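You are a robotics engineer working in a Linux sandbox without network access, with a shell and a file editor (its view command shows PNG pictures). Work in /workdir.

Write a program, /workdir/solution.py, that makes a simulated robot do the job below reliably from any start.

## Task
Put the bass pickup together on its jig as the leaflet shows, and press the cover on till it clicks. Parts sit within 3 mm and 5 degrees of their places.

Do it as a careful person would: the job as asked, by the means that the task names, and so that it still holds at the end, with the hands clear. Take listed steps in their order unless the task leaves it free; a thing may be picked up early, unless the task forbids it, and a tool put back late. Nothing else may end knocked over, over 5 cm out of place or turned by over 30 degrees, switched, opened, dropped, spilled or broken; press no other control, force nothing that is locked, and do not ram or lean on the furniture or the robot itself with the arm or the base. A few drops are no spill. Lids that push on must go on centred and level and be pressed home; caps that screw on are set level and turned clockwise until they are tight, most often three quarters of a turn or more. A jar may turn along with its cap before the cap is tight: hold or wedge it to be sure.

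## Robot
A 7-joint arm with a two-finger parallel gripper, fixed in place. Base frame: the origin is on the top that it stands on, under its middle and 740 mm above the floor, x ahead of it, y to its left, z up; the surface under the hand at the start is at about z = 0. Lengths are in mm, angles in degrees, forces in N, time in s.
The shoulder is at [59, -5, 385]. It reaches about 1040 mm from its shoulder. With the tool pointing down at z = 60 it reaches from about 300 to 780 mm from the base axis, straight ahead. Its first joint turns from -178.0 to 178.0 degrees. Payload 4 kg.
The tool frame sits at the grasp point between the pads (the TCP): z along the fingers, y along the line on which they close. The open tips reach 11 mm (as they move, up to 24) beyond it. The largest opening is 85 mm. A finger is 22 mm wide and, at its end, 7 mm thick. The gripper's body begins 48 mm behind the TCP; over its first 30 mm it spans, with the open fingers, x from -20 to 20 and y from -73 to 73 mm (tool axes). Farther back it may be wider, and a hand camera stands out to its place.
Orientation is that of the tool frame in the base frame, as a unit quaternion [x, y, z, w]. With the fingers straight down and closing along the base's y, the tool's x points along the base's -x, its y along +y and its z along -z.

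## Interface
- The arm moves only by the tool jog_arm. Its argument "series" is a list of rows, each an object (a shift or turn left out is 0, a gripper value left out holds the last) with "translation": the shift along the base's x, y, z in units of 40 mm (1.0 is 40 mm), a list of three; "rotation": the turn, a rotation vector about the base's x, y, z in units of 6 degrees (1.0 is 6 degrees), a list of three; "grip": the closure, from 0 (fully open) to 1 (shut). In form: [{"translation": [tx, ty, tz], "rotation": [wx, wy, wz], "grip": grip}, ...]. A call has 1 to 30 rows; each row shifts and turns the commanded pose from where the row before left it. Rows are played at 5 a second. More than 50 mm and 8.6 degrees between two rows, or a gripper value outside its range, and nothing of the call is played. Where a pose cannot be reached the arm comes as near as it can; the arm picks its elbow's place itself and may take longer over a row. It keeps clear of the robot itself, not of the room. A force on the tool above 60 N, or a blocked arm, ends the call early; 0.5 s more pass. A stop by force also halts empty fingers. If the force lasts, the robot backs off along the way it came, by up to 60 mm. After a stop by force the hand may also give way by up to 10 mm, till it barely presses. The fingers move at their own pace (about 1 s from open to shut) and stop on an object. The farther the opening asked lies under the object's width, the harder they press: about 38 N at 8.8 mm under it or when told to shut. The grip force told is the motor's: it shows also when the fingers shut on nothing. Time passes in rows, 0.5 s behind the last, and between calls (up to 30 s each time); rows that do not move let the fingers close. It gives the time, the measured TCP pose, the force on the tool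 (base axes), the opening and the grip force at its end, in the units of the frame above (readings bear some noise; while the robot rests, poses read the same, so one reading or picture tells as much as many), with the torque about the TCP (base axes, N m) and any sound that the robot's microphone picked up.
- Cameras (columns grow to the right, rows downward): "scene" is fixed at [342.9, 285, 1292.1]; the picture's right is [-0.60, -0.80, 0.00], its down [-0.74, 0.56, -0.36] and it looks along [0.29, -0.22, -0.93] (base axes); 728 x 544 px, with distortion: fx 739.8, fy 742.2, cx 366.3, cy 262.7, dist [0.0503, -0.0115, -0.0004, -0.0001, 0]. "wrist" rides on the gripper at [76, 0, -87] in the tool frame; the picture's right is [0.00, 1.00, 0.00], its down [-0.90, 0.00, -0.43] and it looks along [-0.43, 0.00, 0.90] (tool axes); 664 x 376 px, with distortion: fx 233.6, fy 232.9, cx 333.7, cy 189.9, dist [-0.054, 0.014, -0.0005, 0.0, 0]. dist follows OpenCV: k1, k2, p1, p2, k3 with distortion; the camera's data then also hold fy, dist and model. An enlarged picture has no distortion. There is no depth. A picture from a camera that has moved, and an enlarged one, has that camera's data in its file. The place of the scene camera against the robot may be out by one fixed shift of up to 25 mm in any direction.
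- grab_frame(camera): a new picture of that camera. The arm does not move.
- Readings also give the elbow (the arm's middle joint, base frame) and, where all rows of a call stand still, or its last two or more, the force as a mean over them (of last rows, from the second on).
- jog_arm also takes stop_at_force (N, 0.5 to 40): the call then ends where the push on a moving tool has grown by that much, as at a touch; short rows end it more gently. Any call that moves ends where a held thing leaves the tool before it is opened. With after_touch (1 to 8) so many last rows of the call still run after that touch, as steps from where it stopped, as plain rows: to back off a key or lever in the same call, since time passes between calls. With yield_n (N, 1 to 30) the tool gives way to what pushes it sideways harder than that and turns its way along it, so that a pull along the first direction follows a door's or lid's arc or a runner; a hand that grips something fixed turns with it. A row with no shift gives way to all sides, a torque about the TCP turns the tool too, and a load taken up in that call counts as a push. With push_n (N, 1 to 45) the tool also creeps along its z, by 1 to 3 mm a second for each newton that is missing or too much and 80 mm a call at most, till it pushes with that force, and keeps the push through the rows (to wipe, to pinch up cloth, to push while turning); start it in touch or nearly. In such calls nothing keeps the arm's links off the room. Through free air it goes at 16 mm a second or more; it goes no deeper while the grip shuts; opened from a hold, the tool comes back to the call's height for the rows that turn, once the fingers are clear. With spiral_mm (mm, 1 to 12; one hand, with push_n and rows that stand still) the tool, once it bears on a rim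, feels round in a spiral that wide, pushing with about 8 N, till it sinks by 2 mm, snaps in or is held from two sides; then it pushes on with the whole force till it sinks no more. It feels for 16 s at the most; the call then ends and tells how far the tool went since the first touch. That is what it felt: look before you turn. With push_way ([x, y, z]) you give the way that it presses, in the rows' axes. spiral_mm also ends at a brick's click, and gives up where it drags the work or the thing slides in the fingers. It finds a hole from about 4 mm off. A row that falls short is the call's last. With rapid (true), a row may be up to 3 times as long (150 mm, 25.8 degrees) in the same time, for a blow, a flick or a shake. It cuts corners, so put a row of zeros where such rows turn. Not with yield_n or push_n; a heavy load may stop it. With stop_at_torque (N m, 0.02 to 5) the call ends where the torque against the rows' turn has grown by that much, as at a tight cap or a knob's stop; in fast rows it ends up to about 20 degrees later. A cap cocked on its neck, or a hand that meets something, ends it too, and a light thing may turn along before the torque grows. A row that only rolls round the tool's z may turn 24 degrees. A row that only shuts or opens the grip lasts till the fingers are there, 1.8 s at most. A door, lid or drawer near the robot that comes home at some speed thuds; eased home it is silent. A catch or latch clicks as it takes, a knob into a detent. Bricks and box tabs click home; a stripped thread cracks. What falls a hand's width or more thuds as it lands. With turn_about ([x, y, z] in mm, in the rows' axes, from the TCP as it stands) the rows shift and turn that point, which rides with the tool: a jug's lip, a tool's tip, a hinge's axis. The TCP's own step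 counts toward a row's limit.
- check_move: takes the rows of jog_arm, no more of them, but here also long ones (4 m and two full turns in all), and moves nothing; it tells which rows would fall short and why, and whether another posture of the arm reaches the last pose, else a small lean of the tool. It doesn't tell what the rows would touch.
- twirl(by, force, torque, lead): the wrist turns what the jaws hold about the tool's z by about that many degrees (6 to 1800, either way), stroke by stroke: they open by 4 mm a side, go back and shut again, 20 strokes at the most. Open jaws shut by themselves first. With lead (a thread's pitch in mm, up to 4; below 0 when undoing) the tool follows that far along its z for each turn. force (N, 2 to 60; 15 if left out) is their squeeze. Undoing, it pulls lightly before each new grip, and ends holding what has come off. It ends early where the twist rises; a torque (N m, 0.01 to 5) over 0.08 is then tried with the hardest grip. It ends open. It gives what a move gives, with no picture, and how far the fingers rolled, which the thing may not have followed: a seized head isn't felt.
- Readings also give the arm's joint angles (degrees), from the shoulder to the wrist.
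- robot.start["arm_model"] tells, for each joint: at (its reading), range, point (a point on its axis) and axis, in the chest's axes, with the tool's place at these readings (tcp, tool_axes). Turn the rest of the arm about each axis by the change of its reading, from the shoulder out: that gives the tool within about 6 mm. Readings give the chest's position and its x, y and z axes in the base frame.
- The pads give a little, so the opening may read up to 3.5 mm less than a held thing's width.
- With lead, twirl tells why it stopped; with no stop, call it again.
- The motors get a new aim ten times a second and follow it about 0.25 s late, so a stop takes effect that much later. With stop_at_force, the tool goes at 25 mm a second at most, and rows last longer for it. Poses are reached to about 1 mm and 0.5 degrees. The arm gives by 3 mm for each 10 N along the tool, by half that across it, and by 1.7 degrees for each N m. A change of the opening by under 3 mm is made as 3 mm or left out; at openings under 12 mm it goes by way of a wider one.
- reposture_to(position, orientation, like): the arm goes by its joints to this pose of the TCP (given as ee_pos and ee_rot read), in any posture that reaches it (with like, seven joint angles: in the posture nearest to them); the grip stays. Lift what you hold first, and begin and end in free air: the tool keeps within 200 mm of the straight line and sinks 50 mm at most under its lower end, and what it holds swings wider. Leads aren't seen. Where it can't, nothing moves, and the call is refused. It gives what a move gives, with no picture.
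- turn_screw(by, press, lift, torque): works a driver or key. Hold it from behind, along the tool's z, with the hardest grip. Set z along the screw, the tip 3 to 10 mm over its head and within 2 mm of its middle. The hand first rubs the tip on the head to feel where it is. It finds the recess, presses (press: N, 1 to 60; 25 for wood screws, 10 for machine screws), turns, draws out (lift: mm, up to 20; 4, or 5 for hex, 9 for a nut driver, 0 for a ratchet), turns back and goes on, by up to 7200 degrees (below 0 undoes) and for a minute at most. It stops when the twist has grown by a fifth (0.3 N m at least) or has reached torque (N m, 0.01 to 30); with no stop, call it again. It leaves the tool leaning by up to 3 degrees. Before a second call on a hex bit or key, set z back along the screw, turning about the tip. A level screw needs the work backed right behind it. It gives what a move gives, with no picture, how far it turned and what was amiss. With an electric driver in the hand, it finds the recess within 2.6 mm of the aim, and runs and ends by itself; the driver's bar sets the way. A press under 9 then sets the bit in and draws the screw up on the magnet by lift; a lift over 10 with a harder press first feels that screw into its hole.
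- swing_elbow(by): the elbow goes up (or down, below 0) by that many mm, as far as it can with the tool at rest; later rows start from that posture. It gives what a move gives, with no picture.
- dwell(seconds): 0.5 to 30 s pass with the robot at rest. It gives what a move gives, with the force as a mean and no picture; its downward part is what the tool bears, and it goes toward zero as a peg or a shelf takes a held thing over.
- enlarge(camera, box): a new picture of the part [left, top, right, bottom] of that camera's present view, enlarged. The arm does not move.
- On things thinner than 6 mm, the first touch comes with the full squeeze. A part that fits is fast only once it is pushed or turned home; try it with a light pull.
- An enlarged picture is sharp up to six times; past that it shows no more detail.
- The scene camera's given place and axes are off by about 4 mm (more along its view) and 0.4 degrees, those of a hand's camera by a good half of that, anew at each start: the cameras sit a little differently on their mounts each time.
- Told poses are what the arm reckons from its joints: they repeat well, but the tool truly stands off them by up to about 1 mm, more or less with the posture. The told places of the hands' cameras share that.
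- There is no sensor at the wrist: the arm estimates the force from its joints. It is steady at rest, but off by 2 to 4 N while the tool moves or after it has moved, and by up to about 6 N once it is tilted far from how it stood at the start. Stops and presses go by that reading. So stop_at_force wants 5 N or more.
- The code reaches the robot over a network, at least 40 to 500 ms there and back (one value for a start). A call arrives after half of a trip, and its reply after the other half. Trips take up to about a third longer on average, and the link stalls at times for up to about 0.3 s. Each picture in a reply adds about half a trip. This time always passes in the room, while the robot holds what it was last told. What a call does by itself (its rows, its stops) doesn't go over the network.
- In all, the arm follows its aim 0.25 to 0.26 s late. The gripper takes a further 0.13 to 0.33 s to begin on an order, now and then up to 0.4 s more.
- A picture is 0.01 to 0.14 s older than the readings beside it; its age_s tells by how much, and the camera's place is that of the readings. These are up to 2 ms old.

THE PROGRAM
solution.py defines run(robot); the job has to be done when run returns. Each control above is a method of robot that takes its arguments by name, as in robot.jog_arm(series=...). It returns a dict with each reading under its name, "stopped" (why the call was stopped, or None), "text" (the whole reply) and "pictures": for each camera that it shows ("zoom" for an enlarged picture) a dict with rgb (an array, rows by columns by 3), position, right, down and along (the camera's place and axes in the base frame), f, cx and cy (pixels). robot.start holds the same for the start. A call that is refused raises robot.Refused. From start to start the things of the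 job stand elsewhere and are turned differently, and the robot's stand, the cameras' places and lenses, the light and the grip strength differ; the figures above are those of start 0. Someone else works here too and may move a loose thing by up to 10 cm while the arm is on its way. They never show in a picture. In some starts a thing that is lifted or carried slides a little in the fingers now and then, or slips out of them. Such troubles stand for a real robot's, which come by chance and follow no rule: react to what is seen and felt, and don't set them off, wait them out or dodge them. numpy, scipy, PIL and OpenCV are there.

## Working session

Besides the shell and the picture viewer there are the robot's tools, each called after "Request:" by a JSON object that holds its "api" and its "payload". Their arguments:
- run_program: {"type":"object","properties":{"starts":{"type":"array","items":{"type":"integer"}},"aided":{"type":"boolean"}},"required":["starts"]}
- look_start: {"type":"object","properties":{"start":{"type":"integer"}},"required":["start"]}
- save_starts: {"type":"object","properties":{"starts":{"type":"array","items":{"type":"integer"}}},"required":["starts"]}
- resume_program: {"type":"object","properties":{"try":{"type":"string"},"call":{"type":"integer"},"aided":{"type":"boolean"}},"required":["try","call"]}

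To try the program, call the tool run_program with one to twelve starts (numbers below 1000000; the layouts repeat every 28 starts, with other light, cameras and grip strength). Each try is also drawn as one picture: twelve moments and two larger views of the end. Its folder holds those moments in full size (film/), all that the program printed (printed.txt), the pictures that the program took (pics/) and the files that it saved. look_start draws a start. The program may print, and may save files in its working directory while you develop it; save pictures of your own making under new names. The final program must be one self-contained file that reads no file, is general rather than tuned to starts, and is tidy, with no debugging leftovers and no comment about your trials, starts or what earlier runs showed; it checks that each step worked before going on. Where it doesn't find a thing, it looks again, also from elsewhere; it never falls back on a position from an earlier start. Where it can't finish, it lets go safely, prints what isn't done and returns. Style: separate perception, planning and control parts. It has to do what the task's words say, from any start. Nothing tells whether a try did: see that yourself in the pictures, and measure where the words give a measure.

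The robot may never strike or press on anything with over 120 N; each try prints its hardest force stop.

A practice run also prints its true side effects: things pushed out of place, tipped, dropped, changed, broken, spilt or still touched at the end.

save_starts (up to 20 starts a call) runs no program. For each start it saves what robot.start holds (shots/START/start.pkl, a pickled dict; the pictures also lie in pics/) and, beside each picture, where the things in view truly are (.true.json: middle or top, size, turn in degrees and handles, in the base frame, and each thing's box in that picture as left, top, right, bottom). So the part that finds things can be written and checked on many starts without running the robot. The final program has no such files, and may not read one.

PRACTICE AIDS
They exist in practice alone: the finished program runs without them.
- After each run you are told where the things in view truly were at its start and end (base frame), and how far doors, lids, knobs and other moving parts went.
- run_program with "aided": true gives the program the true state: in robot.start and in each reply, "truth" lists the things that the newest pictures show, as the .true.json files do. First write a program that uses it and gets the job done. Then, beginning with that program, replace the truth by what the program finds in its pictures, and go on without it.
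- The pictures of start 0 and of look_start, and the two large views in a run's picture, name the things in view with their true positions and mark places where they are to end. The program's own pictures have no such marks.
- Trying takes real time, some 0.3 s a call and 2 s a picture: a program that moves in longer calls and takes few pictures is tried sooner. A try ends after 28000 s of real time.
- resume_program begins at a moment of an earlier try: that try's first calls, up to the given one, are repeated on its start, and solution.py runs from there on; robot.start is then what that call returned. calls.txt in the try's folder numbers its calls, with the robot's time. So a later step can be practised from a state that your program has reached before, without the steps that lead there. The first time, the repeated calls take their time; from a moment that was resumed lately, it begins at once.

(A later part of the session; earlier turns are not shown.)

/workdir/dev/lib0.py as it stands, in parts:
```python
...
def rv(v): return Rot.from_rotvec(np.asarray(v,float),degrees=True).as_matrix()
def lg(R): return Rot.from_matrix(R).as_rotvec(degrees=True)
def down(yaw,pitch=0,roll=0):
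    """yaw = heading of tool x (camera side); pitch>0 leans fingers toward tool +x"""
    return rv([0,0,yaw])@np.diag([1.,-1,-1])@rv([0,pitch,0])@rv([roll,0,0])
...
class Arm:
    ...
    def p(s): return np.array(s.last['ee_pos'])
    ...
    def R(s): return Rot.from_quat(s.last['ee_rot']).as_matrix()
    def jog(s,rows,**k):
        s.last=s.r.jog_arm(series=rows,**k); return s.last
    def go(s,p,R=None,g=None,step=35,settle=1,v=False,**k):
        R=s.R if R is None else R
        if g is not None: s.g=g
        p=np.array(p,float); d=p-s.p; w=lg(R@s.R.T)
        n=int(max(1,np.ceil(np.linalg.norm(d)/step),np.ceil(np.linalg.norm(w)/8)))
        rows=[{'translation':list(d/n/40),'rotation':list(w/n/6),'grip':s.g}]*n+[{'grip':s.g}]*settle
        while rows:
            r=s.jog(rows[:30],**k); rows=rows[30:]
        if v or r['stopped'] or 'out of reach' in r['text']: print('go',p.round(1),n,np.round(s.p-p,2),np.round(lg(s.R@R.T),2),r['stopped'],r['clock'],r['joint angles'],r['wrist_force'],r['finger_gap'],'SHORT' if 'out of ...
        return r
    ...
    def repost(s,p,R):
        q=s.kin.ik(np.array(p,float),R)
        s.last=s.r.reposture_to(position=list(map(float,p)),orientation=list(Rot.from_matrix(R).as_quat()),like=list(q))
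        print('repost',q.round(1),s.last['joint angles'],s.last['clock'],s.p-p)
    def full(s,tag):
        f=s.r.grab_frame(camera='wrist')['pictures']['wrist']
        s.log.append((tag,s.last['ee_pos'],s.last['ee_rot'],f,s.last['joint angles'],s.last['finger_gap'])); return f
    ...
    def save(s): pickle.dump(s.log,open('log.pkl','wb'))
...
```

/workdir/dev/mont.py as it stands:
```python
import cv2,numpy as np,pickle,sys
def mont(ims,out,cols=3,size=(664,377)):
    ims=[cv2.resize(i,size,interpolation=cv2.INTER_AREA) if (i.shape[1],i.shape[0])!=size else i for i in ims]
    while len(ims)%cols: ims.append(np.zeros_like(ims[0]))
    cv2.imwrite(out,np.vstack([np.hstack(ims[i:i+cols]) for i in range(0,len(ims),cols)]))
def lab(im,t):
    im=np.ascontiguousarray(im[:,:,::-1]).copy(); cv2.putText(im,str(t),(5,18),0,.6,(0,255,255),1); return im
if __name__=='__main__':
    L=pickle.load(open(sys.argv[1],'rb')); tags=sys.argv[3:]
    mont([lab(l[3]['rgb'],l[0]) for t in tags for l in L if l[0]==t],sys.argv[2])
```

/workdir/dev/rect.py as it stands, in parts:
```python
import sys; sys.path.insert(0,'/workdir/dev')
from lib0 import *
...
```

View /workdir/v/a.png

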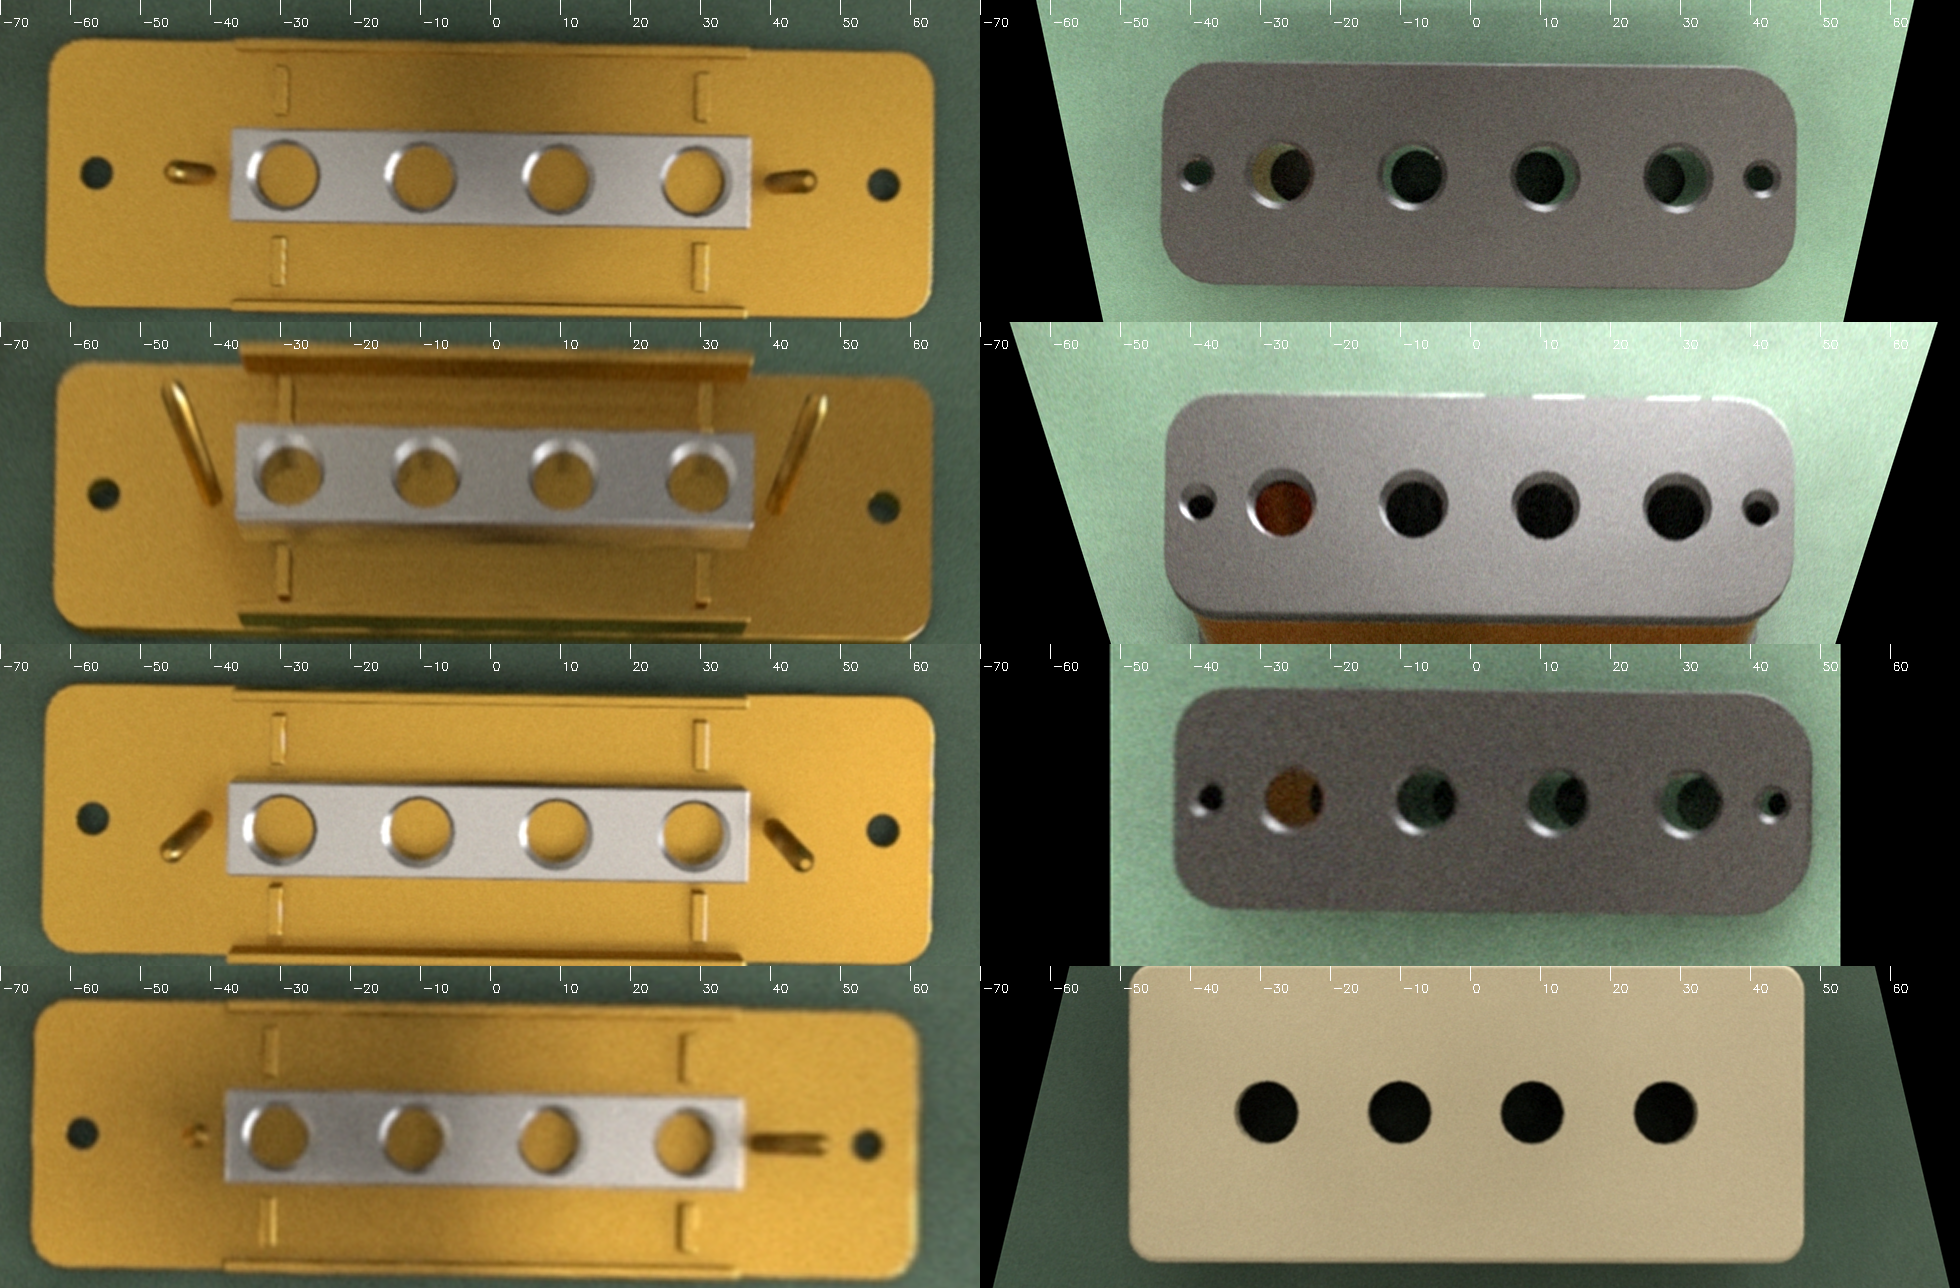

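```bash
cd /workdir; cat > solution.py <<'E'
import sys,json; sys.path.insert(0,'/workdir/dev')
from lib0 import *
def run(robot):
    a=Arm(robot); st=robot.start
    T=st['truth']
    c=np.mean([t['centre'] for t in T if t['name'] in('pole piece','wound coil','pickup cover','pickup base plate')],0)
    az=np.degrees(np.arctan2(c[1],c[0]-60)); u=rv([0,0,az])[:,0]
    a.go([a.p[0],a.p[1],400])
    a.repost(u*400+[60,0,380],down(az))
    out=open('out.txt','w'); tr=[]
    for r in(260,400,550,700):
        a.go(u*r+[60,0,230],down(az),settle=2)
        z=robot.grab_frame(camera='wrist'); tr.append(z['truth'])
        a.log.append(('s%d'%r,a.last['ee_pos'],a.last['ee_rot'],z['pictures']['wrist'],a.last['joint angles'],85,z['truth']))
        print(a.last['joint angles'],file=out)
    a.log.append(('start',st['ee_pos'],st['ee_rot'],st['pictures'],None,85,T))
    a.save()
    if abs(st['ee_pos'][0]-493.3)<1:
        a.go([600,-60,100],down(0),settle=2)
        p0=a.p;R0=a.R
        for name,d,w in(('x',[.2,0,0],[0,0,0]),('y',[0,.2,0],[0,0,0]),('rz',[0,0,0],[0,0,.15]),('ry',[0,0,0],[0,.15,0]),('z',[0,0,-2],[0,0,0])):
            k=0
            for s in[1]*9+[-1]*9:
                k+=s
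                a.jog([{'translation':list(np.array(d)*s/40),'rotation':list(np.array(w)*s/6)}])
                print(name,k,(a.p-p0).round(1),lg(a.R@R0.T).round(2),a.last['joint angles'],file=out)
    out.close()
E
```

```text
(no output)
```

Request:
{"api": "run_program", "payload": {"starts": [0,1,3,4,6,7,8,9,11,13], "aided": true}}

```text
start 0: the program ran to its end; ended at 96 s after 101 calls; force stops 0; side effects: none; picture: runs/005_start0/film.png
truly, at the start (base frame, mm): pickup base plate middle [704.0, 116.0, 12.0], turned 52.0 degrees; ferrite bar middle [808.0, 67.0, 18.0], turned 179.0 degrees; ferrite bar middle [808.0, 107.0, 18.0], turned 179.0 degrees; pole piece middle [439.0, -30.0, 13.0], turned 9.0 degrees; pole piece middle [615.0, 53.0, 13.0], turned -152.0 degrees; pole piece middle [541.0, -165.0, 13.0], turned 51.0 degrees; pole piece middle [680.0, -141.0, 13.0], turned 152.0 degrees; wound coil middle [569.0, 40.0, 7.0], turned 77.0 degrees; pickup cover middle [385.0, -136.0, 12.0], turned 32.0 degrees; leaflet middle [670.0, -332.0, 133.0], turned -174.0 degrees
truly, at the end (base frame, mm): pickup base plate middle [704.0, 116.0, 12.0], turned 52.0 degrees; ferrite bar middle [808.0, 67.0, 18.0], turned 179.0 degrees; ferrite bar middle [808.0, 107.0, 18.0], turned 179.0 degrees; pole piece middle [439.0, -30.0, 13.0], turned 9.0 degrees; pole piece middle [615.0, 53.0, 13.0], turned -152.0 degrees; pole piece middle [541.0, -165.0, 13.0], turned 51.0 degrees; pole piece middle [680.0, -141.0, 13.0], turned 152.0 degrees; wound coil middle [569.0, 40.0, 7.0], turned 77.0 degrees; pickup cover middle [385.0, -136.0, 12.0], turned 32.0 degrees; drilled block middle [465.0, 75.0, 7.0], turned 180.0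 degrees; parts rest middle [808.0, 52.0, 8.0], turned 179.0 degrees; leaflet middle [670.0, -332.0, 133.0], turned -174.0 degrees
repost [-4.5 14.2  0.  95.  -0.  70.8  0.2] [-4.5, 14.2, 0.0, 95.0, 0.0, 70.9, 0.2] 9.1 [-0.28374277 -0.23765319  0.        ]

start 1: the program ran to its end; ended at 18 s after 10 calls; force stops 0; side effects: none; picture: runs/005_start1/film.png
truly, at the start (base frame, mm): pickup base plate middle [688.0, -176.0, 18.0], turned 99.0 degrees; ferrite bar middle [670.0, -53.0, 18.0], turned -149.0 degrees; ferrite bar middle [649.0, -19.0, 18.0], turned -149.0 degrees; pole piece middle [314.0, -49.0, 13.0], turned -49.0 degrees; pole piece middle [364.0, -188.0, 13.0], turned 168.0 degrees; pole piece middle [415.0, -13.0, 13.0], turned -135.0 degrees; pole piece middle [501.0, -53.0, 13.0], turned 91.0 degrees; wound coil middle [447.0, 59.0, 7.0], turned 0.0 degrees; pickup cover middle [243.0, -189.0, 12.0], turned -104.0 degrees; drilled block middle [315.0, 25.0, 7.0], turned 180.0 degrees; parts rest middle [678.0, -66.0, 8.0], turned -149.0 degrees
truly, at the end (base frame, mm): pickup base plate middle [688.0, -176.0, 18.0], turned 99.0 degrees; ferrite bar middle [670.0, -53.0, 18.0], turned -149.0 degrees; ferrite bar middle [649.0, -19.0, 18.0], turned -149.0 degrees; pole piece middle [314.0, -49.0, 13.0], turned -49.0 degrees; pole piece middle [364.0, -188.0, 13.0], turned 168.0 degrees; pole piece middle [415.0, -13.0, 13.0], turned -135.0 degrees; pole piece middle [501.0, -53.0, 13.0], turned 91.0 degrees; wound coil middle [447.0, 59.0, 7.0], turned 0.0 degrees; pickup cover middle [243.0, -189.0, 12.0], turned -104.0 degrees; parts rest middle [678.0, -66.0, 8.0], turned -149.0 degrees; leaflet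 middle [522.0, -398.0, 133.0], turned -175.0 degrees
repost [-13.6  14.2   0.   95.    0.   70.8   0.2] [-12.6, 14.1, 1.4, 95.1, -0.3, 70.8, 0.5] 9.4 [-0.37499595 -0.65255778  0.5       ]

start 3: the program ran to its end; ended at 17 s after 10 calls; force stops 0; side effects: none; picture: runs/005_start3/film.png
truly, at the start (base frame, mm): pickup base plate middle [606.0, 88.0, 13.0], turned -33.0 degrees; ferrite bar middle [723.0, 44.0, 18.0], turned 163.0 degrees; ferrite bar middle [735.0, 82.0, 18.0], turned 163.0 degrees; pole piece middle [563.0, -28.0, 13.0], turned -55.0 degrees; pole piece middle [327.0, 51.0, 13.0], turned -37.0 degrees; pole piece middle [449.0, 4.0, 13.0], turned -109.0 degrees; pole piece middle [592.0, -156.0, 13.0], turned 165.0 degrees; wound coil middle [559.0, 70.0, 7.0], turned -28.0 degrees; pickup cover middle [388.0, -156.0, 12.0], turned 52.0 degrees; leaflet middle [559.0, -335.0, 133.0], turned -177.0 degrees
truly, at the end (base frame, mm): pickup base plate middle [606.0, 88.0, 13.0], turned -33.0 degrees; ferrite bar middle [723.0, 44.0, 18.0], turned 163.0 degrees; ferrite bar middle [735.0, 82.0, 18.0], turned 163.0 degrees; pole piece middle [563.0, -28.0, 13.0], turned -55.0 degrees; pole piece middle [327.0, 51.0, 13.0], turned -37.0 degrees; pole piece middle [449.0, 4.0, 13.0], turned -109.0 degrees; pole piece middle [592.0, -156.0, 13.0], turned 165.0 degrees; wound coil middle [559.0, 70.0, 7.0], turned -28.0 degrees; pickup cover middle [388.0, -156.0, 12.0], turned 52.0 degrees; parts rest middle [719.0, 29.0, 8.0], turned 163.0 degrees; leaflet middle [559.0, -335.0, 133.0], turned -177.0 degrees; drilled block middle [415.0, 75.0, 7.0], turned 180.0 degrees
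repost [-2.6 14.2  0.  95.  -0.  70.8  0.2] [-4.0, 14.2, -1.8, 94.9, 0.5, 70.9, -0.2] 8.8 [-0.35683676 -0.33458934  0.2       ]

start 4: the program ran to its end; ended at 16 s after 10 calls; force stops 0; side effects: none; picture: runs/005_start4/film.png
truly, at the start (base frame, mm): pickup base plate middle [411.0, 466.0, 9.0], turned -49.0 degrees; ferrite bar middle [584.0, 615.0, 18.0], turned -134.0 degrees; ferrite bar middle [555.0, 643.0, 18.0], turned -134.0 degrees; pole piece middle [505.0, 531.0, 13.0], turned -147.0 degrees; pole piece middle [323.0, 118.0, 13.0], turned 125.0 degrees; pole piece middle [227.0, 290.0, 13.0], turned -138.0 degrees; pole piece middle [319.0, 179.0, 13.0], turned 142.0 degrees; wound coil middle [354.0, 255.0, 7.0], turned 10.0 degrees; pickup cover middle [460.0, 197.0, 12.0], turned 9.0 degrees; drilled block middle [311.0, 346.0, 7.0], turned -135.0 degrees
truly, at the end (base frame, mm): pickup base plate middle [411.0, 466.0, 9.0], turned -49.0 degrees; ferrite bar middle [584.0, 615.0, 18.0], turned -134.0 degrees; ferrite bar middle [555.0, 643.0, 18.0], turned -134.0 degrees; pole piece middle [505.0, 531.0, 13.0], turned -147.0 degrees; pole piece middle [323.0, 118.0, 13.0], turned 125.0 degrees; pole piece middle [227.0, 290.0, 13.0], turned -138.0 degrees; pole piece middle [319.0, 179.0, 13.0], turned 142.0 degrees; wound coil middle [354.0, 255.0, 7.0], turned 10.0 degrees; pickup cover middle [460.0, 197.0, 12.0], turned 9.0 degrees; parts rest middle [594.0, 605.0, 8.0], turned -134.0 degrees; drilled block middle [311.0, 346.0, 7.0], turned -135.0 degrees; leaflet middle [668.0, 135.0, 133.0], turned -140.0 degrees
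repost [42.9 14.2  0.  95.   0.  70.8  0.2] [43.9, 14.2, 1.6, 94.9, -0.6, 70.9, 0.8] 7.5 [ 0.12959136 -0.18974392  0.        ]

start 6: the program ran to its end; ended at 19 s after 10 calls; force stops 0; side effects: none; picture: runs/005_start6/film.png
truly, at the start (base frame, mm): pickup base plate middle [727.0, 35.0, 13.0], turned -27.0 degrees; ferrite bar middle [840.0, 31.0, 18.0], turned 179.0 degrees; ferrite bar middle [840.0, 71.0, 18.0], turned 179.0 degrees; pole piece middle [440.0, 133.0, 13.0], turned 135.0 degrees; pole piece middle [328.0, -73.0, 13.0], turned 177.0 degrees; pole piece middle [516.0, -10.0, 13.0], turned -22.0 degrees; pole piece middle [608.0, 132.0, 13.0], turned 100.0 degrees; wound coil middle [635.0, 27.0, 7.0], turned -110.0 degrees; pickup cover middle [425.0, -66.0, 12.0], turned -63.0 degrees; drilled block middle [465.0, 75.0, 7.0], turned 180.0 degrees; parts rest middle [839.0, 16.0, 8.0], turned 179.0 degrees; leaflet middle [699.0, -302.0, 133.0], turned -170.0 degrees
truly, at the end (base frame, mm): pickup base plate middle [727.0, 35.0, 13.0], turned -27.0 degrees; ferrite bar middle [840.0, 31.0, 18.0], turned 179.0 degrees; ferrite bar middle [840.0, 71.0, 18.0], turned 179.0 degrees; pole piece middle [440.0, 133.0, 13.0], turned 135.0 degrees; pole piece middle [328.0, -73.0, 13.0], turned 177.0 degrees; pole piece middle [516.0, -10.0, 13.0], turned -22.0 degrees; pole piece middle [608.0, 132.0, 13.0], turned 100.0 degrees; wound coil middle [635.0, 27.0, 7.0], turned -110.0 degrees; pickup cover middle [425.0, -66.0, 12.0], turned -63.0 degrees; parts rest middle [839.0, 16.0, 8.0], turned 179.0 degrees; leaflet middle [699.0, -302.0, 133.0], turned -170.0 degrees; drilled block middle [465.0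, 75.0, 7.0], turned 180.0 degrees
repost [ 2.9 14.2  0.  95.  -0.  70.8  0.2] [1.3, 14.3, -2.2, 94.9, 0.7, 70.8, -0.5] 9.9 [-0.00470678  0.08532132 -0.5       ]

start 7: the program ran to its end; ended at 18 s after 10 calls; force stops 0; side effects: none; picture: runs/005_start7/film.png
truly, at the start (base frame, mm): pickup base plate middle [490.0, -440.0, 9.0], turned 63.0 degrees; ferrite bar middle [556.0, -567.0, 18.0], turned 139.0 degrees; ferrite bar middle [582.0, -536.0, 18.0], turned 139.0 degrees; pole piece middle [411.0, -545.0, 13.0], turned -130.0 degrees; pole piece middle [251.0, -176.0, 13.0], turned -57.0 degrees; pole piece middle [135.0, -394.0, 13.0], turned -175.0 degrees; pole piece middle [166.0, -452.0, 13.0], turned -29.0 degrees; wound coil middle [393.0, -386.0, 7.0], turned -161.0 degrees; pickup cover middle [96.0, -229.0, 12.0], turned 159.0 degrees; leaflet middle [128.0, -615.0, 133.0], turned 132.0 degrees; drilled block middle [311.0, -276.0, 7.0], turned 135.0 degrees
truly, at the end (base frame, mm): pickup base plate middle [490.0, -440.0, 9.0], turned 63.0 degrees; ferrite bar middle [556.0, -567.0, 18.0], turned 139.0 degrees; ferrite bar middle [582.0, -536.0, 18.0], turned 139.0 degrees; pole piece middle [411.0, -545.0, 13.0], turned -130.0 degrees; pole piece middle [251.0, -176.0, 13.0], turned -57.0 degrees; pole piece middle [135.0, -394.0, 13.0], turned -175.0 degrees; pole piece middle [166.0, -452.0, 13.0], turned -29.0 degrees; wound coil middle [393.0, -386.0, 7.0], turned -161.0 degrees; pickup cover middle [96.0, -229.0, 12.0], turned 159.0 degrees; parts rest middle [546.0, -578.0, 8.0], turned 139.0 degrees; leaflet middle [128.0, -615.0, 133.0], turned 132.0 degrees; drilled block middle [311.0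, -276.0, 7.0], turned 135.0 degrees
repost [-60.   14.2   0.   95.    0.   70.8   0.2] [-62.7, 14.3, -3.3, 94.9, 0.8, 70.9, -0.8] 8.0 [-0.20964413  0.14145     0.3       ]

start 8: the program ran to its end; ended at 20 s after 10 calls; force stops 0; side effects: none; picture: runs/005_start8/film.png
truly, at the start (base frame, mm): pickup base plate middle [587.0, 41.0, 9.0], turned -135.0 degrees; ferrite bar middle [825.0, -82.0, 18.0], turned -168.0 degrees; ferrite bar middle [817.0, -43.0, 18.0], turned -168.0 degrees; pole piece middle [379.0, 1.0, 13.0], turned 58.0 degrees; pole piece middle [315.0, -80.0, 13.0], turned 74.0 degrees; pole piece middle [673.0, -20.0, 13.0], turned 90.0 degrees; pole piece middle [694.0, 32.0, 13.0], turned 58.0 degrees; wound coil middle [531.0, -59.0, 7.0], turned 4.0 degrees; pickup cover middle [446.0, -179.0, 12.0], turned -42.0 degrees; leaflet middle [536.0, -368.0, 133.0], turned -177.0 degrees; stop tailpiece middle [95.0, -365.0, 8.0], turned 176.0 degrees
truly, at the end (base frame, mm): pickup base plate middle [587.0, 41.0, 9.0], turned -135.0 degrees; ferrite bar middle [825.0, -82.0, 18.0], turned -168.0 degrees; ferrite bar middle [817.0, -43.0, 18.0], turned -168.0 degrees; pole piece middle [379.0, 1.0, 13.0], turned 58.0 degrees; pole piece middle [315.0, -80.0, 13.0], turned 74.0 degrees; pole piece middle [673.0, -20.0, 13.0], turned 90.0 degrees; pole piece middle [694.0, 32.0, 13.0], turned 58.0 degrees; wound coil middle [531.0, -59.0, 7.0], turned 4.0 degrees; pickup cover middle [446.0, -179.0, 12.0], turned -42.0 degrees; parts rest middle [828.0, -97.0, 8.0], turned -168.0 degrees; drilled block middle [465.0, 25.0, 7.0], turned 180.0 degrees; leaflet middle [536.0, -368.0, 133.0], turned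 -177.0 degrees
repost [-4.9 14.2  0.  95.  -0.  70.8  0.2] [-6.9, 14.3, -2.3, 94.9, 0.4, 70.9, -0.5] 8.5 [-0.34986064  0.03730521  0.1       ]

start 9: the program ran to its end; ended at 19 s after 10 calls; force stops 0; side effects: none; picture: runs/005_start9/film.png
truly, at the start (base frame, mm): pickup base plate middle [692.0, -46.0, 9.0], turned 161.0 degrees; ferrite bar middle [848.0, -27.0, 18.0], turned 175.0 degrees; ferrite bar middle [851.0, 13.0, 18.0], turned 175.0 degrees; pole piece middle [321.0, -23.0, 13.0], turned -169.0 degrees; pole piece middle [654.0, 41.0, 13.0], turned 33.0 degrees; pole piece middle [360.0, 64.0, 13.0], turned 97.0 degrees; pole piece middle [559.0, 18.0, 13.0], turned -138.0 degrees; wound coil middle [531.0, -45.0, 7.0], turned -159.0 degrees; pickup cover middle [287.0, -128.0, 12.0], turned -60.0 degrees; drilled block middle [465.0, 25.0, 7.0], turned 180.0 degrees
truly, at the end (base frame, mm): pickup base plate middle [692.0, -46.0, 9.0], turned 161.0 degrees; ferrite bar middle [848.0, -27.0, 18.0], turned 175.0 degrees; ferrite bar middle [851.0, 13.0, 18.0], turned 175.0 degrees; pole piece middle [321.0, -23.0, 13.0], turned -169.0 degrees; pole piece middle [654.0, 41.0, 13.0], turned 33.0 degrees; pole piece middle [360.0, 64.0, 13.0], turned 97.0 degrees; pole piece middle [559.0, 18.0, 13.0], turned -138.0 degrees; wound coil middle [531.0, -45.0, 7.0], turned -159.0 degrees; pickup cover middle [287.0, -128.0, 12.0], turned -60.0 degrees; parts rest middle [847.0, -42.0, 8.0], turned 175.0 degrees; leaflet middle [683.0, -354.0, 133.0], turned -170.0 degrees; drilled block middle [465.0, 25.0, 7.0], turned 180.0 degrees
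repost [-2.5 14.2  0.  95.   0.  70.8  0.2] [-1.8, 14.2, 0.9, 95.0, -0.3, 70.9, 0.5] 9.8 [-0.48230627 -0.16092679  0.        ]

start 11: the program ran to its end; ended at 17 s after 10 calls; force stops 0; side effects: none; picture: runs/005_start11/film.png
truly, at the start (base frame, mm): pickup base plate middle [747.0, -8.0, 9.0], turned -126.0 degrees; ferrite bar middle [832.0, -47.0, 18.0], turned 145.0 degrees; ferrite bar middle [856.0, -14.0, 18.0], turned 145.0 degrees; pole piece middle [431.0, -246.0, 13.0], turned 84.0 degrees; pole piece middle [643.0, 23.0, 13.0], turned -142.0 degrees; pole piece middle [635.0, -38.0, 13.0], turned 95.0 degrees; pole piece middle [403.0, -63.0, 13.0], turned 177.0 degrees; wound coil middle [310.0, 2.0, 7.0], turned -49.0 degrees; pickup cover middle [436.0, -159.0, 12.0], turned -27.0 degrees; drilled block middle [465.0, 25.0, 7.0], turned 180.0 degrees
truly, at the end (base frame, mm): pickup base plate middle [747.0, -8.0, 9.0], turned -126.0 degrees; ferrite bar middle [832.0, -47.0, 18.0], turned 145.0 degrees; ferrite bar middle [856.0, -14.0, 18.0], turned 145.0 degrees; pole piece middle [431.0, -246.0, 13.0], turned 84.0 degrees; pole piece middle [643.0, 23.0, 13.0], turned -142.0 degrees; pole piece middle [635.0, -38.0, 13.0], turned 95.0 degrees; pole piece middle [403.0, -63.0, 13.0], turned 177.0 degrees; wound coil middle [310.0, 2.0, 7.0], turned -49.0 degrees; pickup cover middle [436.0, -159.0, 12.0], turned -27.0 degrees; parts rest middle [824.0, -59.0, 8.0], turned 145.0 degrees; leaflet middle [678.0, -377.0, 133.0], turned 174.0 degrees; drilled block middle [465.0, 25.0, 7.0], turned 180.0 degrees
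repost [-8.9 14.2  0.  95.   0.  70.8  0.2] [-7.2, 14.1, 2.1, 95.1, -0.5, 70.8, 0.6] 9.0 [-0.36731646  0.10160683  0.        ]

start 13: the program ran to its end; ended at 18 s after 10 calls; force stops 0; side effects: none; picture: runs/005_start13/film.png
truly, at the start (base frame, mm): pickup base plate middle [644.0, -196.0, 21.0], turned -94.0 degrees; ferrite bar middle [710.0, -142.0, 18.0], turned 130.0 degrees; ferrite bar middle [741.0, -116.0, 18.0], turned 130.0 degrees; pole piece middle [455.0, 121.0, 13.0], turned -16.0 degrees; pole piece middle [563.0, 22.0, 13.0], turned -62.0 degrees; pole piece middle [368.0, 311.0, 13.0], turned -143.0 degrees; pole piece middle [582.0, -39.0, 13.0], turned 145.0 degrees; wound coil middle [595.0, 110.0, 7.0], turned 46.0 degrees; pickup cover middle [653.0, 37.0, 12.0], turned -154.0 degrees; leaflet middle [366.0, -250.0, 133.0], turned 141.0 degrees; parts rest middle [699.0, -152.0, 8.0], turned 130.0 degrees
truly, at the end (base frame, mm): pickup base plate middle [644.0, -196.0, 21.0], turned -94.0 degrees; ferrite bar middle [710.0, -142.0, 18.0], turned 130.0 degrees; ferrite bar middle [741.0, -116.0, 18.0], turned 130.0 degrees; pole piece middle [455.0, 121.0, 13.0], turned -16.0 degrees; pole piece middle [563.0, 22.0, 13.0], turned -62.0 degrees; pole piece middle [368.0, 311.0, 13.0], turned -143.0 degrees; pole piece middle [582.0, -39.0, 13.0], turned 145.0 degrees; wound coil middle [595.0, 110.0, 7.0], turned 46.0 degrees; pickup cover middle [653.0, 37.0, 12.0], turned -154.0 degrees; parts rest middle [699.0, -152.0, 8.0], turned 130.0 degrees; drilled block middle [488.0, 184.0, 7.0], turned 135.0 degrees
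repost [ 5.9 14.2  0.  95.  -0.  70.8  0.2] [4.0, 14.2, -2.6, 95.0, 0.8, 70.8, -0.6] 9.5 [ 0.14495233 -0.01928705  0.1       ]
```

```bash
cd /workdir; ls runs; cat runs/*_start0/out.txt | cut -c1-52
```

```text
002_start5
003_start5
004_start5
005_start0
005_start1
005_start11
005_start13
005_start3
005_start4
005_start6
005_start7
005_start8
005_start9
[-4.9, 11.1, -0.5, 134.0, 0.2, 34.9, 0.0]
[-4.4, 25.4, 0.1, 110.4, 0.0, 44.3, 0.1]
[-4.0, 41.6, 0.7, 78.9, -0.5, 59.5, 0.4]
[-4.1, 66.4, 1.6, 26.0, -1.5, 87.6, 1.0]
x 1 [ 0.1  0.1 -0.1] [0. 0. 0.] [-6.7, 52.1, -0.3, 8
x 2 [0.2 0.  0. ] [0. 0. 0.] [-6.7, 52.1, -0.3, 85.9
x 3 [ 0.8 -0.8  0. ] [0. 0. 0.] [-6.7, 52.2, -0.3, 8
x 4 [ 0.8 -0.7 -0.1] [0. 0. 0.] [-6.7, 52.2, -0.3, 8
x 5 [ 0.8 -0.8  0. ] [0. 0. 0.] [-6.7, 52.2, -0.3, 8
x 6 [ 1.6  0.3 -0.2] [0. 0. 0.] [-6.6, 52.2, -0.3, 8
x 7 [ 1.6  0.2 -0.2] [0. 0. 0.] [-6.6, 52.2, -0.3, 8
x 8 [ 1.6  0.2 -0.2] [0. 0. 0.] [-6.6, 52.2, -0.3, 8
x 9 [ 2.5 -0.5 -0.1] [0. 0. 0.] [-6.7, 52.3, -0.3, 8
x 8 [ 2.4 -0.4 -0.3] [0. 0. 0.] [-6.7, 52.3, -0.3, 8
x 7 [ 1.3  0.2 -0.4] [0. 0. 0.] [-6.6, 52.2, -0.3, 8
x 6 [ 1.4  0.1 -0.3] [0. 0. 0.] [-6.6, 52.2, -0.3, 8
x 5 [ 1.4  0.2 -0.4] [0. 0. 0.] [-6.6, 52.2, -0.3, 8
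x 4 [ 1.4  0.1 -0.4] [0. 0. 0.] [-6.6, 52.2, -0.3, 8
x 3 [ 0.9 -0.6 -0.5] [0. 0. 0.] [-6.7, 52.2, -0.3, 8
x 2 [ 1.1 -0.8 -0.1] [0. 0. 0.] [-6.7, 52.2, -0.3, 8
x 1 [ 1.  -0.7 -0.2] [0. 0. 0.] [-6.7, 52.2, -0.3, 8
x 0 [ 0.3  0.1 -0.1] [0. 0. 0.] [-6.7, 52.1, -0.3, 8
y 1 [ 0.3  0.1 -0.2] [0. 0. 0.] [-6.7, 52.1, -0.3, 8
y 2 [ 0.3  0.1 -0.2] [0. 0. 0.] [-6.7, 52.1, -0.3, 8
y 3 [ 0.3  0.1 -0.2] [0. 0. 0.] [-6.7, 52.1, -0.3, 8
y 4 [ 0.5  0.9 -0.4] [0. 0. 0.] [-6.6, 52.1, -0.3, 8
y 5 [ 0.5  0.9 -0.5] [0. 0. 0.] [-6.6, 52.1, -0.3, 8
y 6 [ 0.5  0.9 -0.4] [0. 0. 0.] [-6.6, 52.1, -0.3, 8
y 7 [ 0.5  0.9 -0.4] [0. 0. 0.] [-6.6, 52.1, -0.3, 8
y 8 [-0.1  1.5 -0.2] [0. 0. 0.] [-6.5, 52.1, -0.3, 8
y 9 [-0.1  1.5 -0.1] [0. 0. 0.] [-6.5, 52.1, -0.3, 8
y 8 [-0.1  1.5 -0.2] [0. 0. 0.] [-6.5, 52.1, -0.3, 8
y 7 [-0.1  1.5 -0.2] [0. 0. 0.] [-6.5, 52.1, -0.3, 8
y 6 [-0.1  1.5 -0.2] [0. 0. 0.] [-6.5, 52.1, -0.3, 8
y 5 [ 0.5  0.8 -0.4] [0. 0. 0.] [-6.6, 52.2, -0.3, 8
y 4 [ 0.5  0.8 -0.3] [0. 0. 0.] [-6.6, 52.2, -0.3, 8
y 3 [ 0.6  0.8 -0.3] [0. 0. 0.] [-6.6, 52.1, -0.3, 8
y 2 [ 0.5  0.8 -0.3] [0. 0. 0.] [-6.6, 52.1, -0.3, 8
y 1 [ 0.1 -0.2 -0.5] [0. 0. 0.] [-6.7, 52.1, -0.3, 8
y 0 [ 0.1 -0.2 -0.5] [0. 0. 0.] [-6.7, 52.1, -0.3, 8
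rz 1 [ 0.1 -0.2 -0.6] [0. 0. 0.] [-6.7, 52.1, -0.3, 
rz 2 [ 0.1 -0.2 -0.6] [-0.   -0.    0.57] [-6.8, 52.
rz 3 [ 0.1 -0.2 -0.6] [-0.   -0.    0.57] [-6.7, 52.
rz 4 [ 0.1 -0.2 -0.6] [-0.   -0.    0.57] [-6.7, 52.
rz 5 [ 0.1 -0.1 -0.6] [-0.   -0.    1.03] [-6.8, 52.
rz 6 [ 0.1 -0.2 -0.6] [-0.   -0.    1.03] [-6.8, 52.
rz 7 [ 0.1 -0.2 -0.6] [-0.   -0.    1.03] [-6.8, 52.
rz 8 [ 0.1 -0.2 -0.6] [-0.   -0.    1.03] [-6.8, 52.
rz 9 [ 0.1 -0.2 -0.7] [-0.   -0.    1.49] [-6.9, 52.
rz 8 [ 0.1 -0.2 -0.7] [-0.   -0.    1.49] [-6.9, 52.
rz 7 [ 0.1 -0.1 -0.7] [-0.   -0.    0.92] [-6.8, 52.
rz 6 [ 0.1 -0.1 -0.7] [-0.   -0.    1.03] [-6.8, 52.
rz 5 [ 0.1 -0.2 -0.7] [-0.   -0.    1.03] [-6.8, 52.
rz 4 [-0.1  0.1  0.4] [-0.   -0.    0.46] [-6.7, 52.
rz 3 [-0.1  0.   0.2] [-0.   -0.    0.57] [-6.7, 52.
rz 2 [-0.1  0.   0.2] [-0.   -0.    0.57] [-6.7, 52.
rz 1 [-0.1  0.   0.3] [-0.   -0.    0.57] [-6.7, 52.
rz 0 [-0.1  0.1  0.2] [0. 0. 0.] [-6.7, 52.0, -0.3, 
ry 1 [-0.1  0.   0.2] [0. 0. 0.] [-6.7, 52.0, -0.3, 
ry 2 [-0.1  0.   0.2] [0. 0. 0.] [-6.7, 52.0, -0.3, 
ry 3 [ 0.1 -0.1 -0.4] [-0.11  0.57  0.  ] [-6.5, 52.
ry 4 [ 0.  -0.2 -0.4] [-0.11  0.57 -0.11] [-6.6, 52.
ry 5 [ 0.  -0.2 -0.4] [-0.11  0.57 -0.11] [-6.6, 52.
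ry 6 [ 0.2 -0.3 -0.6] [-0.23  1.03  0.  ] [-6.4, 52.
ry 7 [ 0.4 -0.5 -0.1] [-0.23  0.92 -0.11] [-6.5, 52.
ry 8 [ 0.3 -0.5 -0.1] [-0.23  0.92 -0.11] [-6.5, 52.
ry 9 [ 0.3 -0.5 -0.2] [ 0.12  1.37 -0.11] [-6.7, 52.
ry 8 [ 0.4 -0.5 -0.2] [ 0.12  1.37 -0.11] [-6.7, 52.
ry 7 [ 0.4 -0.5 -0.1] [ 0.12  1.37 -0.11] [-6.7, 52.
ry 6 [ 0.4 -0.5 -0.2] [-0.23  0.92 -0.11] [-6.5, 52.
ry 5 [ 0.3 -0.5 -0.1] [-0.23  0.92 -0.11] [-6.5, 52.
ry 4 [ 0.3 -0.4 -0.2] [-0.23  0.92 -0.11] [-6.5, 52.
ry 3 [-0.3 -0.3 -0.4] [-0.11  0.34 -0.11] [-6.6, 52.
ry 2 [ 0.3 -0.2 -0.7] [-0.11  0.46 -0.11] [-6.6, 52.
ry 1 [ 0.3 -0.2 -0.6] [-0.11  0.46 -0.11] [-6.6, 52.
ry 0 [ 0.3 -0.2 -0.6] [-0.11  0.46 -0.11] [-6.6, 52.
z 1 [ 0.7 -0.3 -1.9] [-0.11  0.46 -0.11] [-6.6, 52.5
z 2 [ 0.5 -0.4 -4. ] [-0.11  0.46 -0.11] [-6.6, 52.7
z 3 [ 0.6 -0.3 -6.3] [-0.11  0.46 -0.11] [-6.6, 52.9
z 4 [ 0.4 -0.4 -8.3] [-0.11  0.46 -0.11] [-6.6, 53.1
z 5 [  0.2  -0.2 -10.4] [-0.11  0.46 -0.11] [-6.6, 5
z 6 [  0.   -0.2 -11.5] [ 0.    0.   -0.11] [-6.7, 5
z 7 [ -0.1   0.  -14.8] [0.   0.11 0.  ] [-6.7, 53.6
z 8 [  0.7  -0.2 -15.6] [0. 0. 0.] [-6.7, 53.7, -0.3
z 9 [  0.4  -0.2 -18. ] [0. 0. 0.] [-6.7, 54.0, -0.3
z 8 [  0.4  -0.1 -15.9] [0. 0. 0.] [-6.7, 53.7, -0.3
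z 7 [  0.3  -0.1 -13.9] [0. 0. 0.] [-6.7, 53.5, -0.3
z 6 [  0.6  -0.1 -11.9] [0. 0. 0.] [-6.7, 53.3, -0.3
z 5 [  0.3  -0.4 -10. ] [0. 0. 0.] [-6.7, 53.1, -0.3
z 4 [ 0.6 -0.1 -8. ] [0. 0. 0.] [-6.7, 52.9, -0.3, 8
z 3 [ 0.5 -0.3 -6.1] [0. 0. 0.] [-6.7, 52.7, -0.3, 8
z 2 [ 0.3 -0.1 -4. ] [0. 0. 0.] [-6.7, 52.5, -0.3, 8
z 1 [ 0.4 -0.1 -2. ] [0. 0. 0.] [-6.7, 52.3, -0.3, 8
z 0 [ 0.4  0.  -0.2] [0. 0. 0.] [-6.7, 52.1, -0.3, 8
```

```bash
cd /workdir; python3 - <<'E'
import sys; sys.path.insert(0,'dev')
from mont import *
ims=[]
for s in(1,3,11,13):
    L=pickle.load(open(f'runs/005_start{s}/log.pkl','rb'))
    ims+=[lab(l[3]['rgb'],f'{s} {l[0]}') for l in L[1:4]]
mont(ims,'v/a.png',3,(664,376))
E
```

```text
(no output)
```

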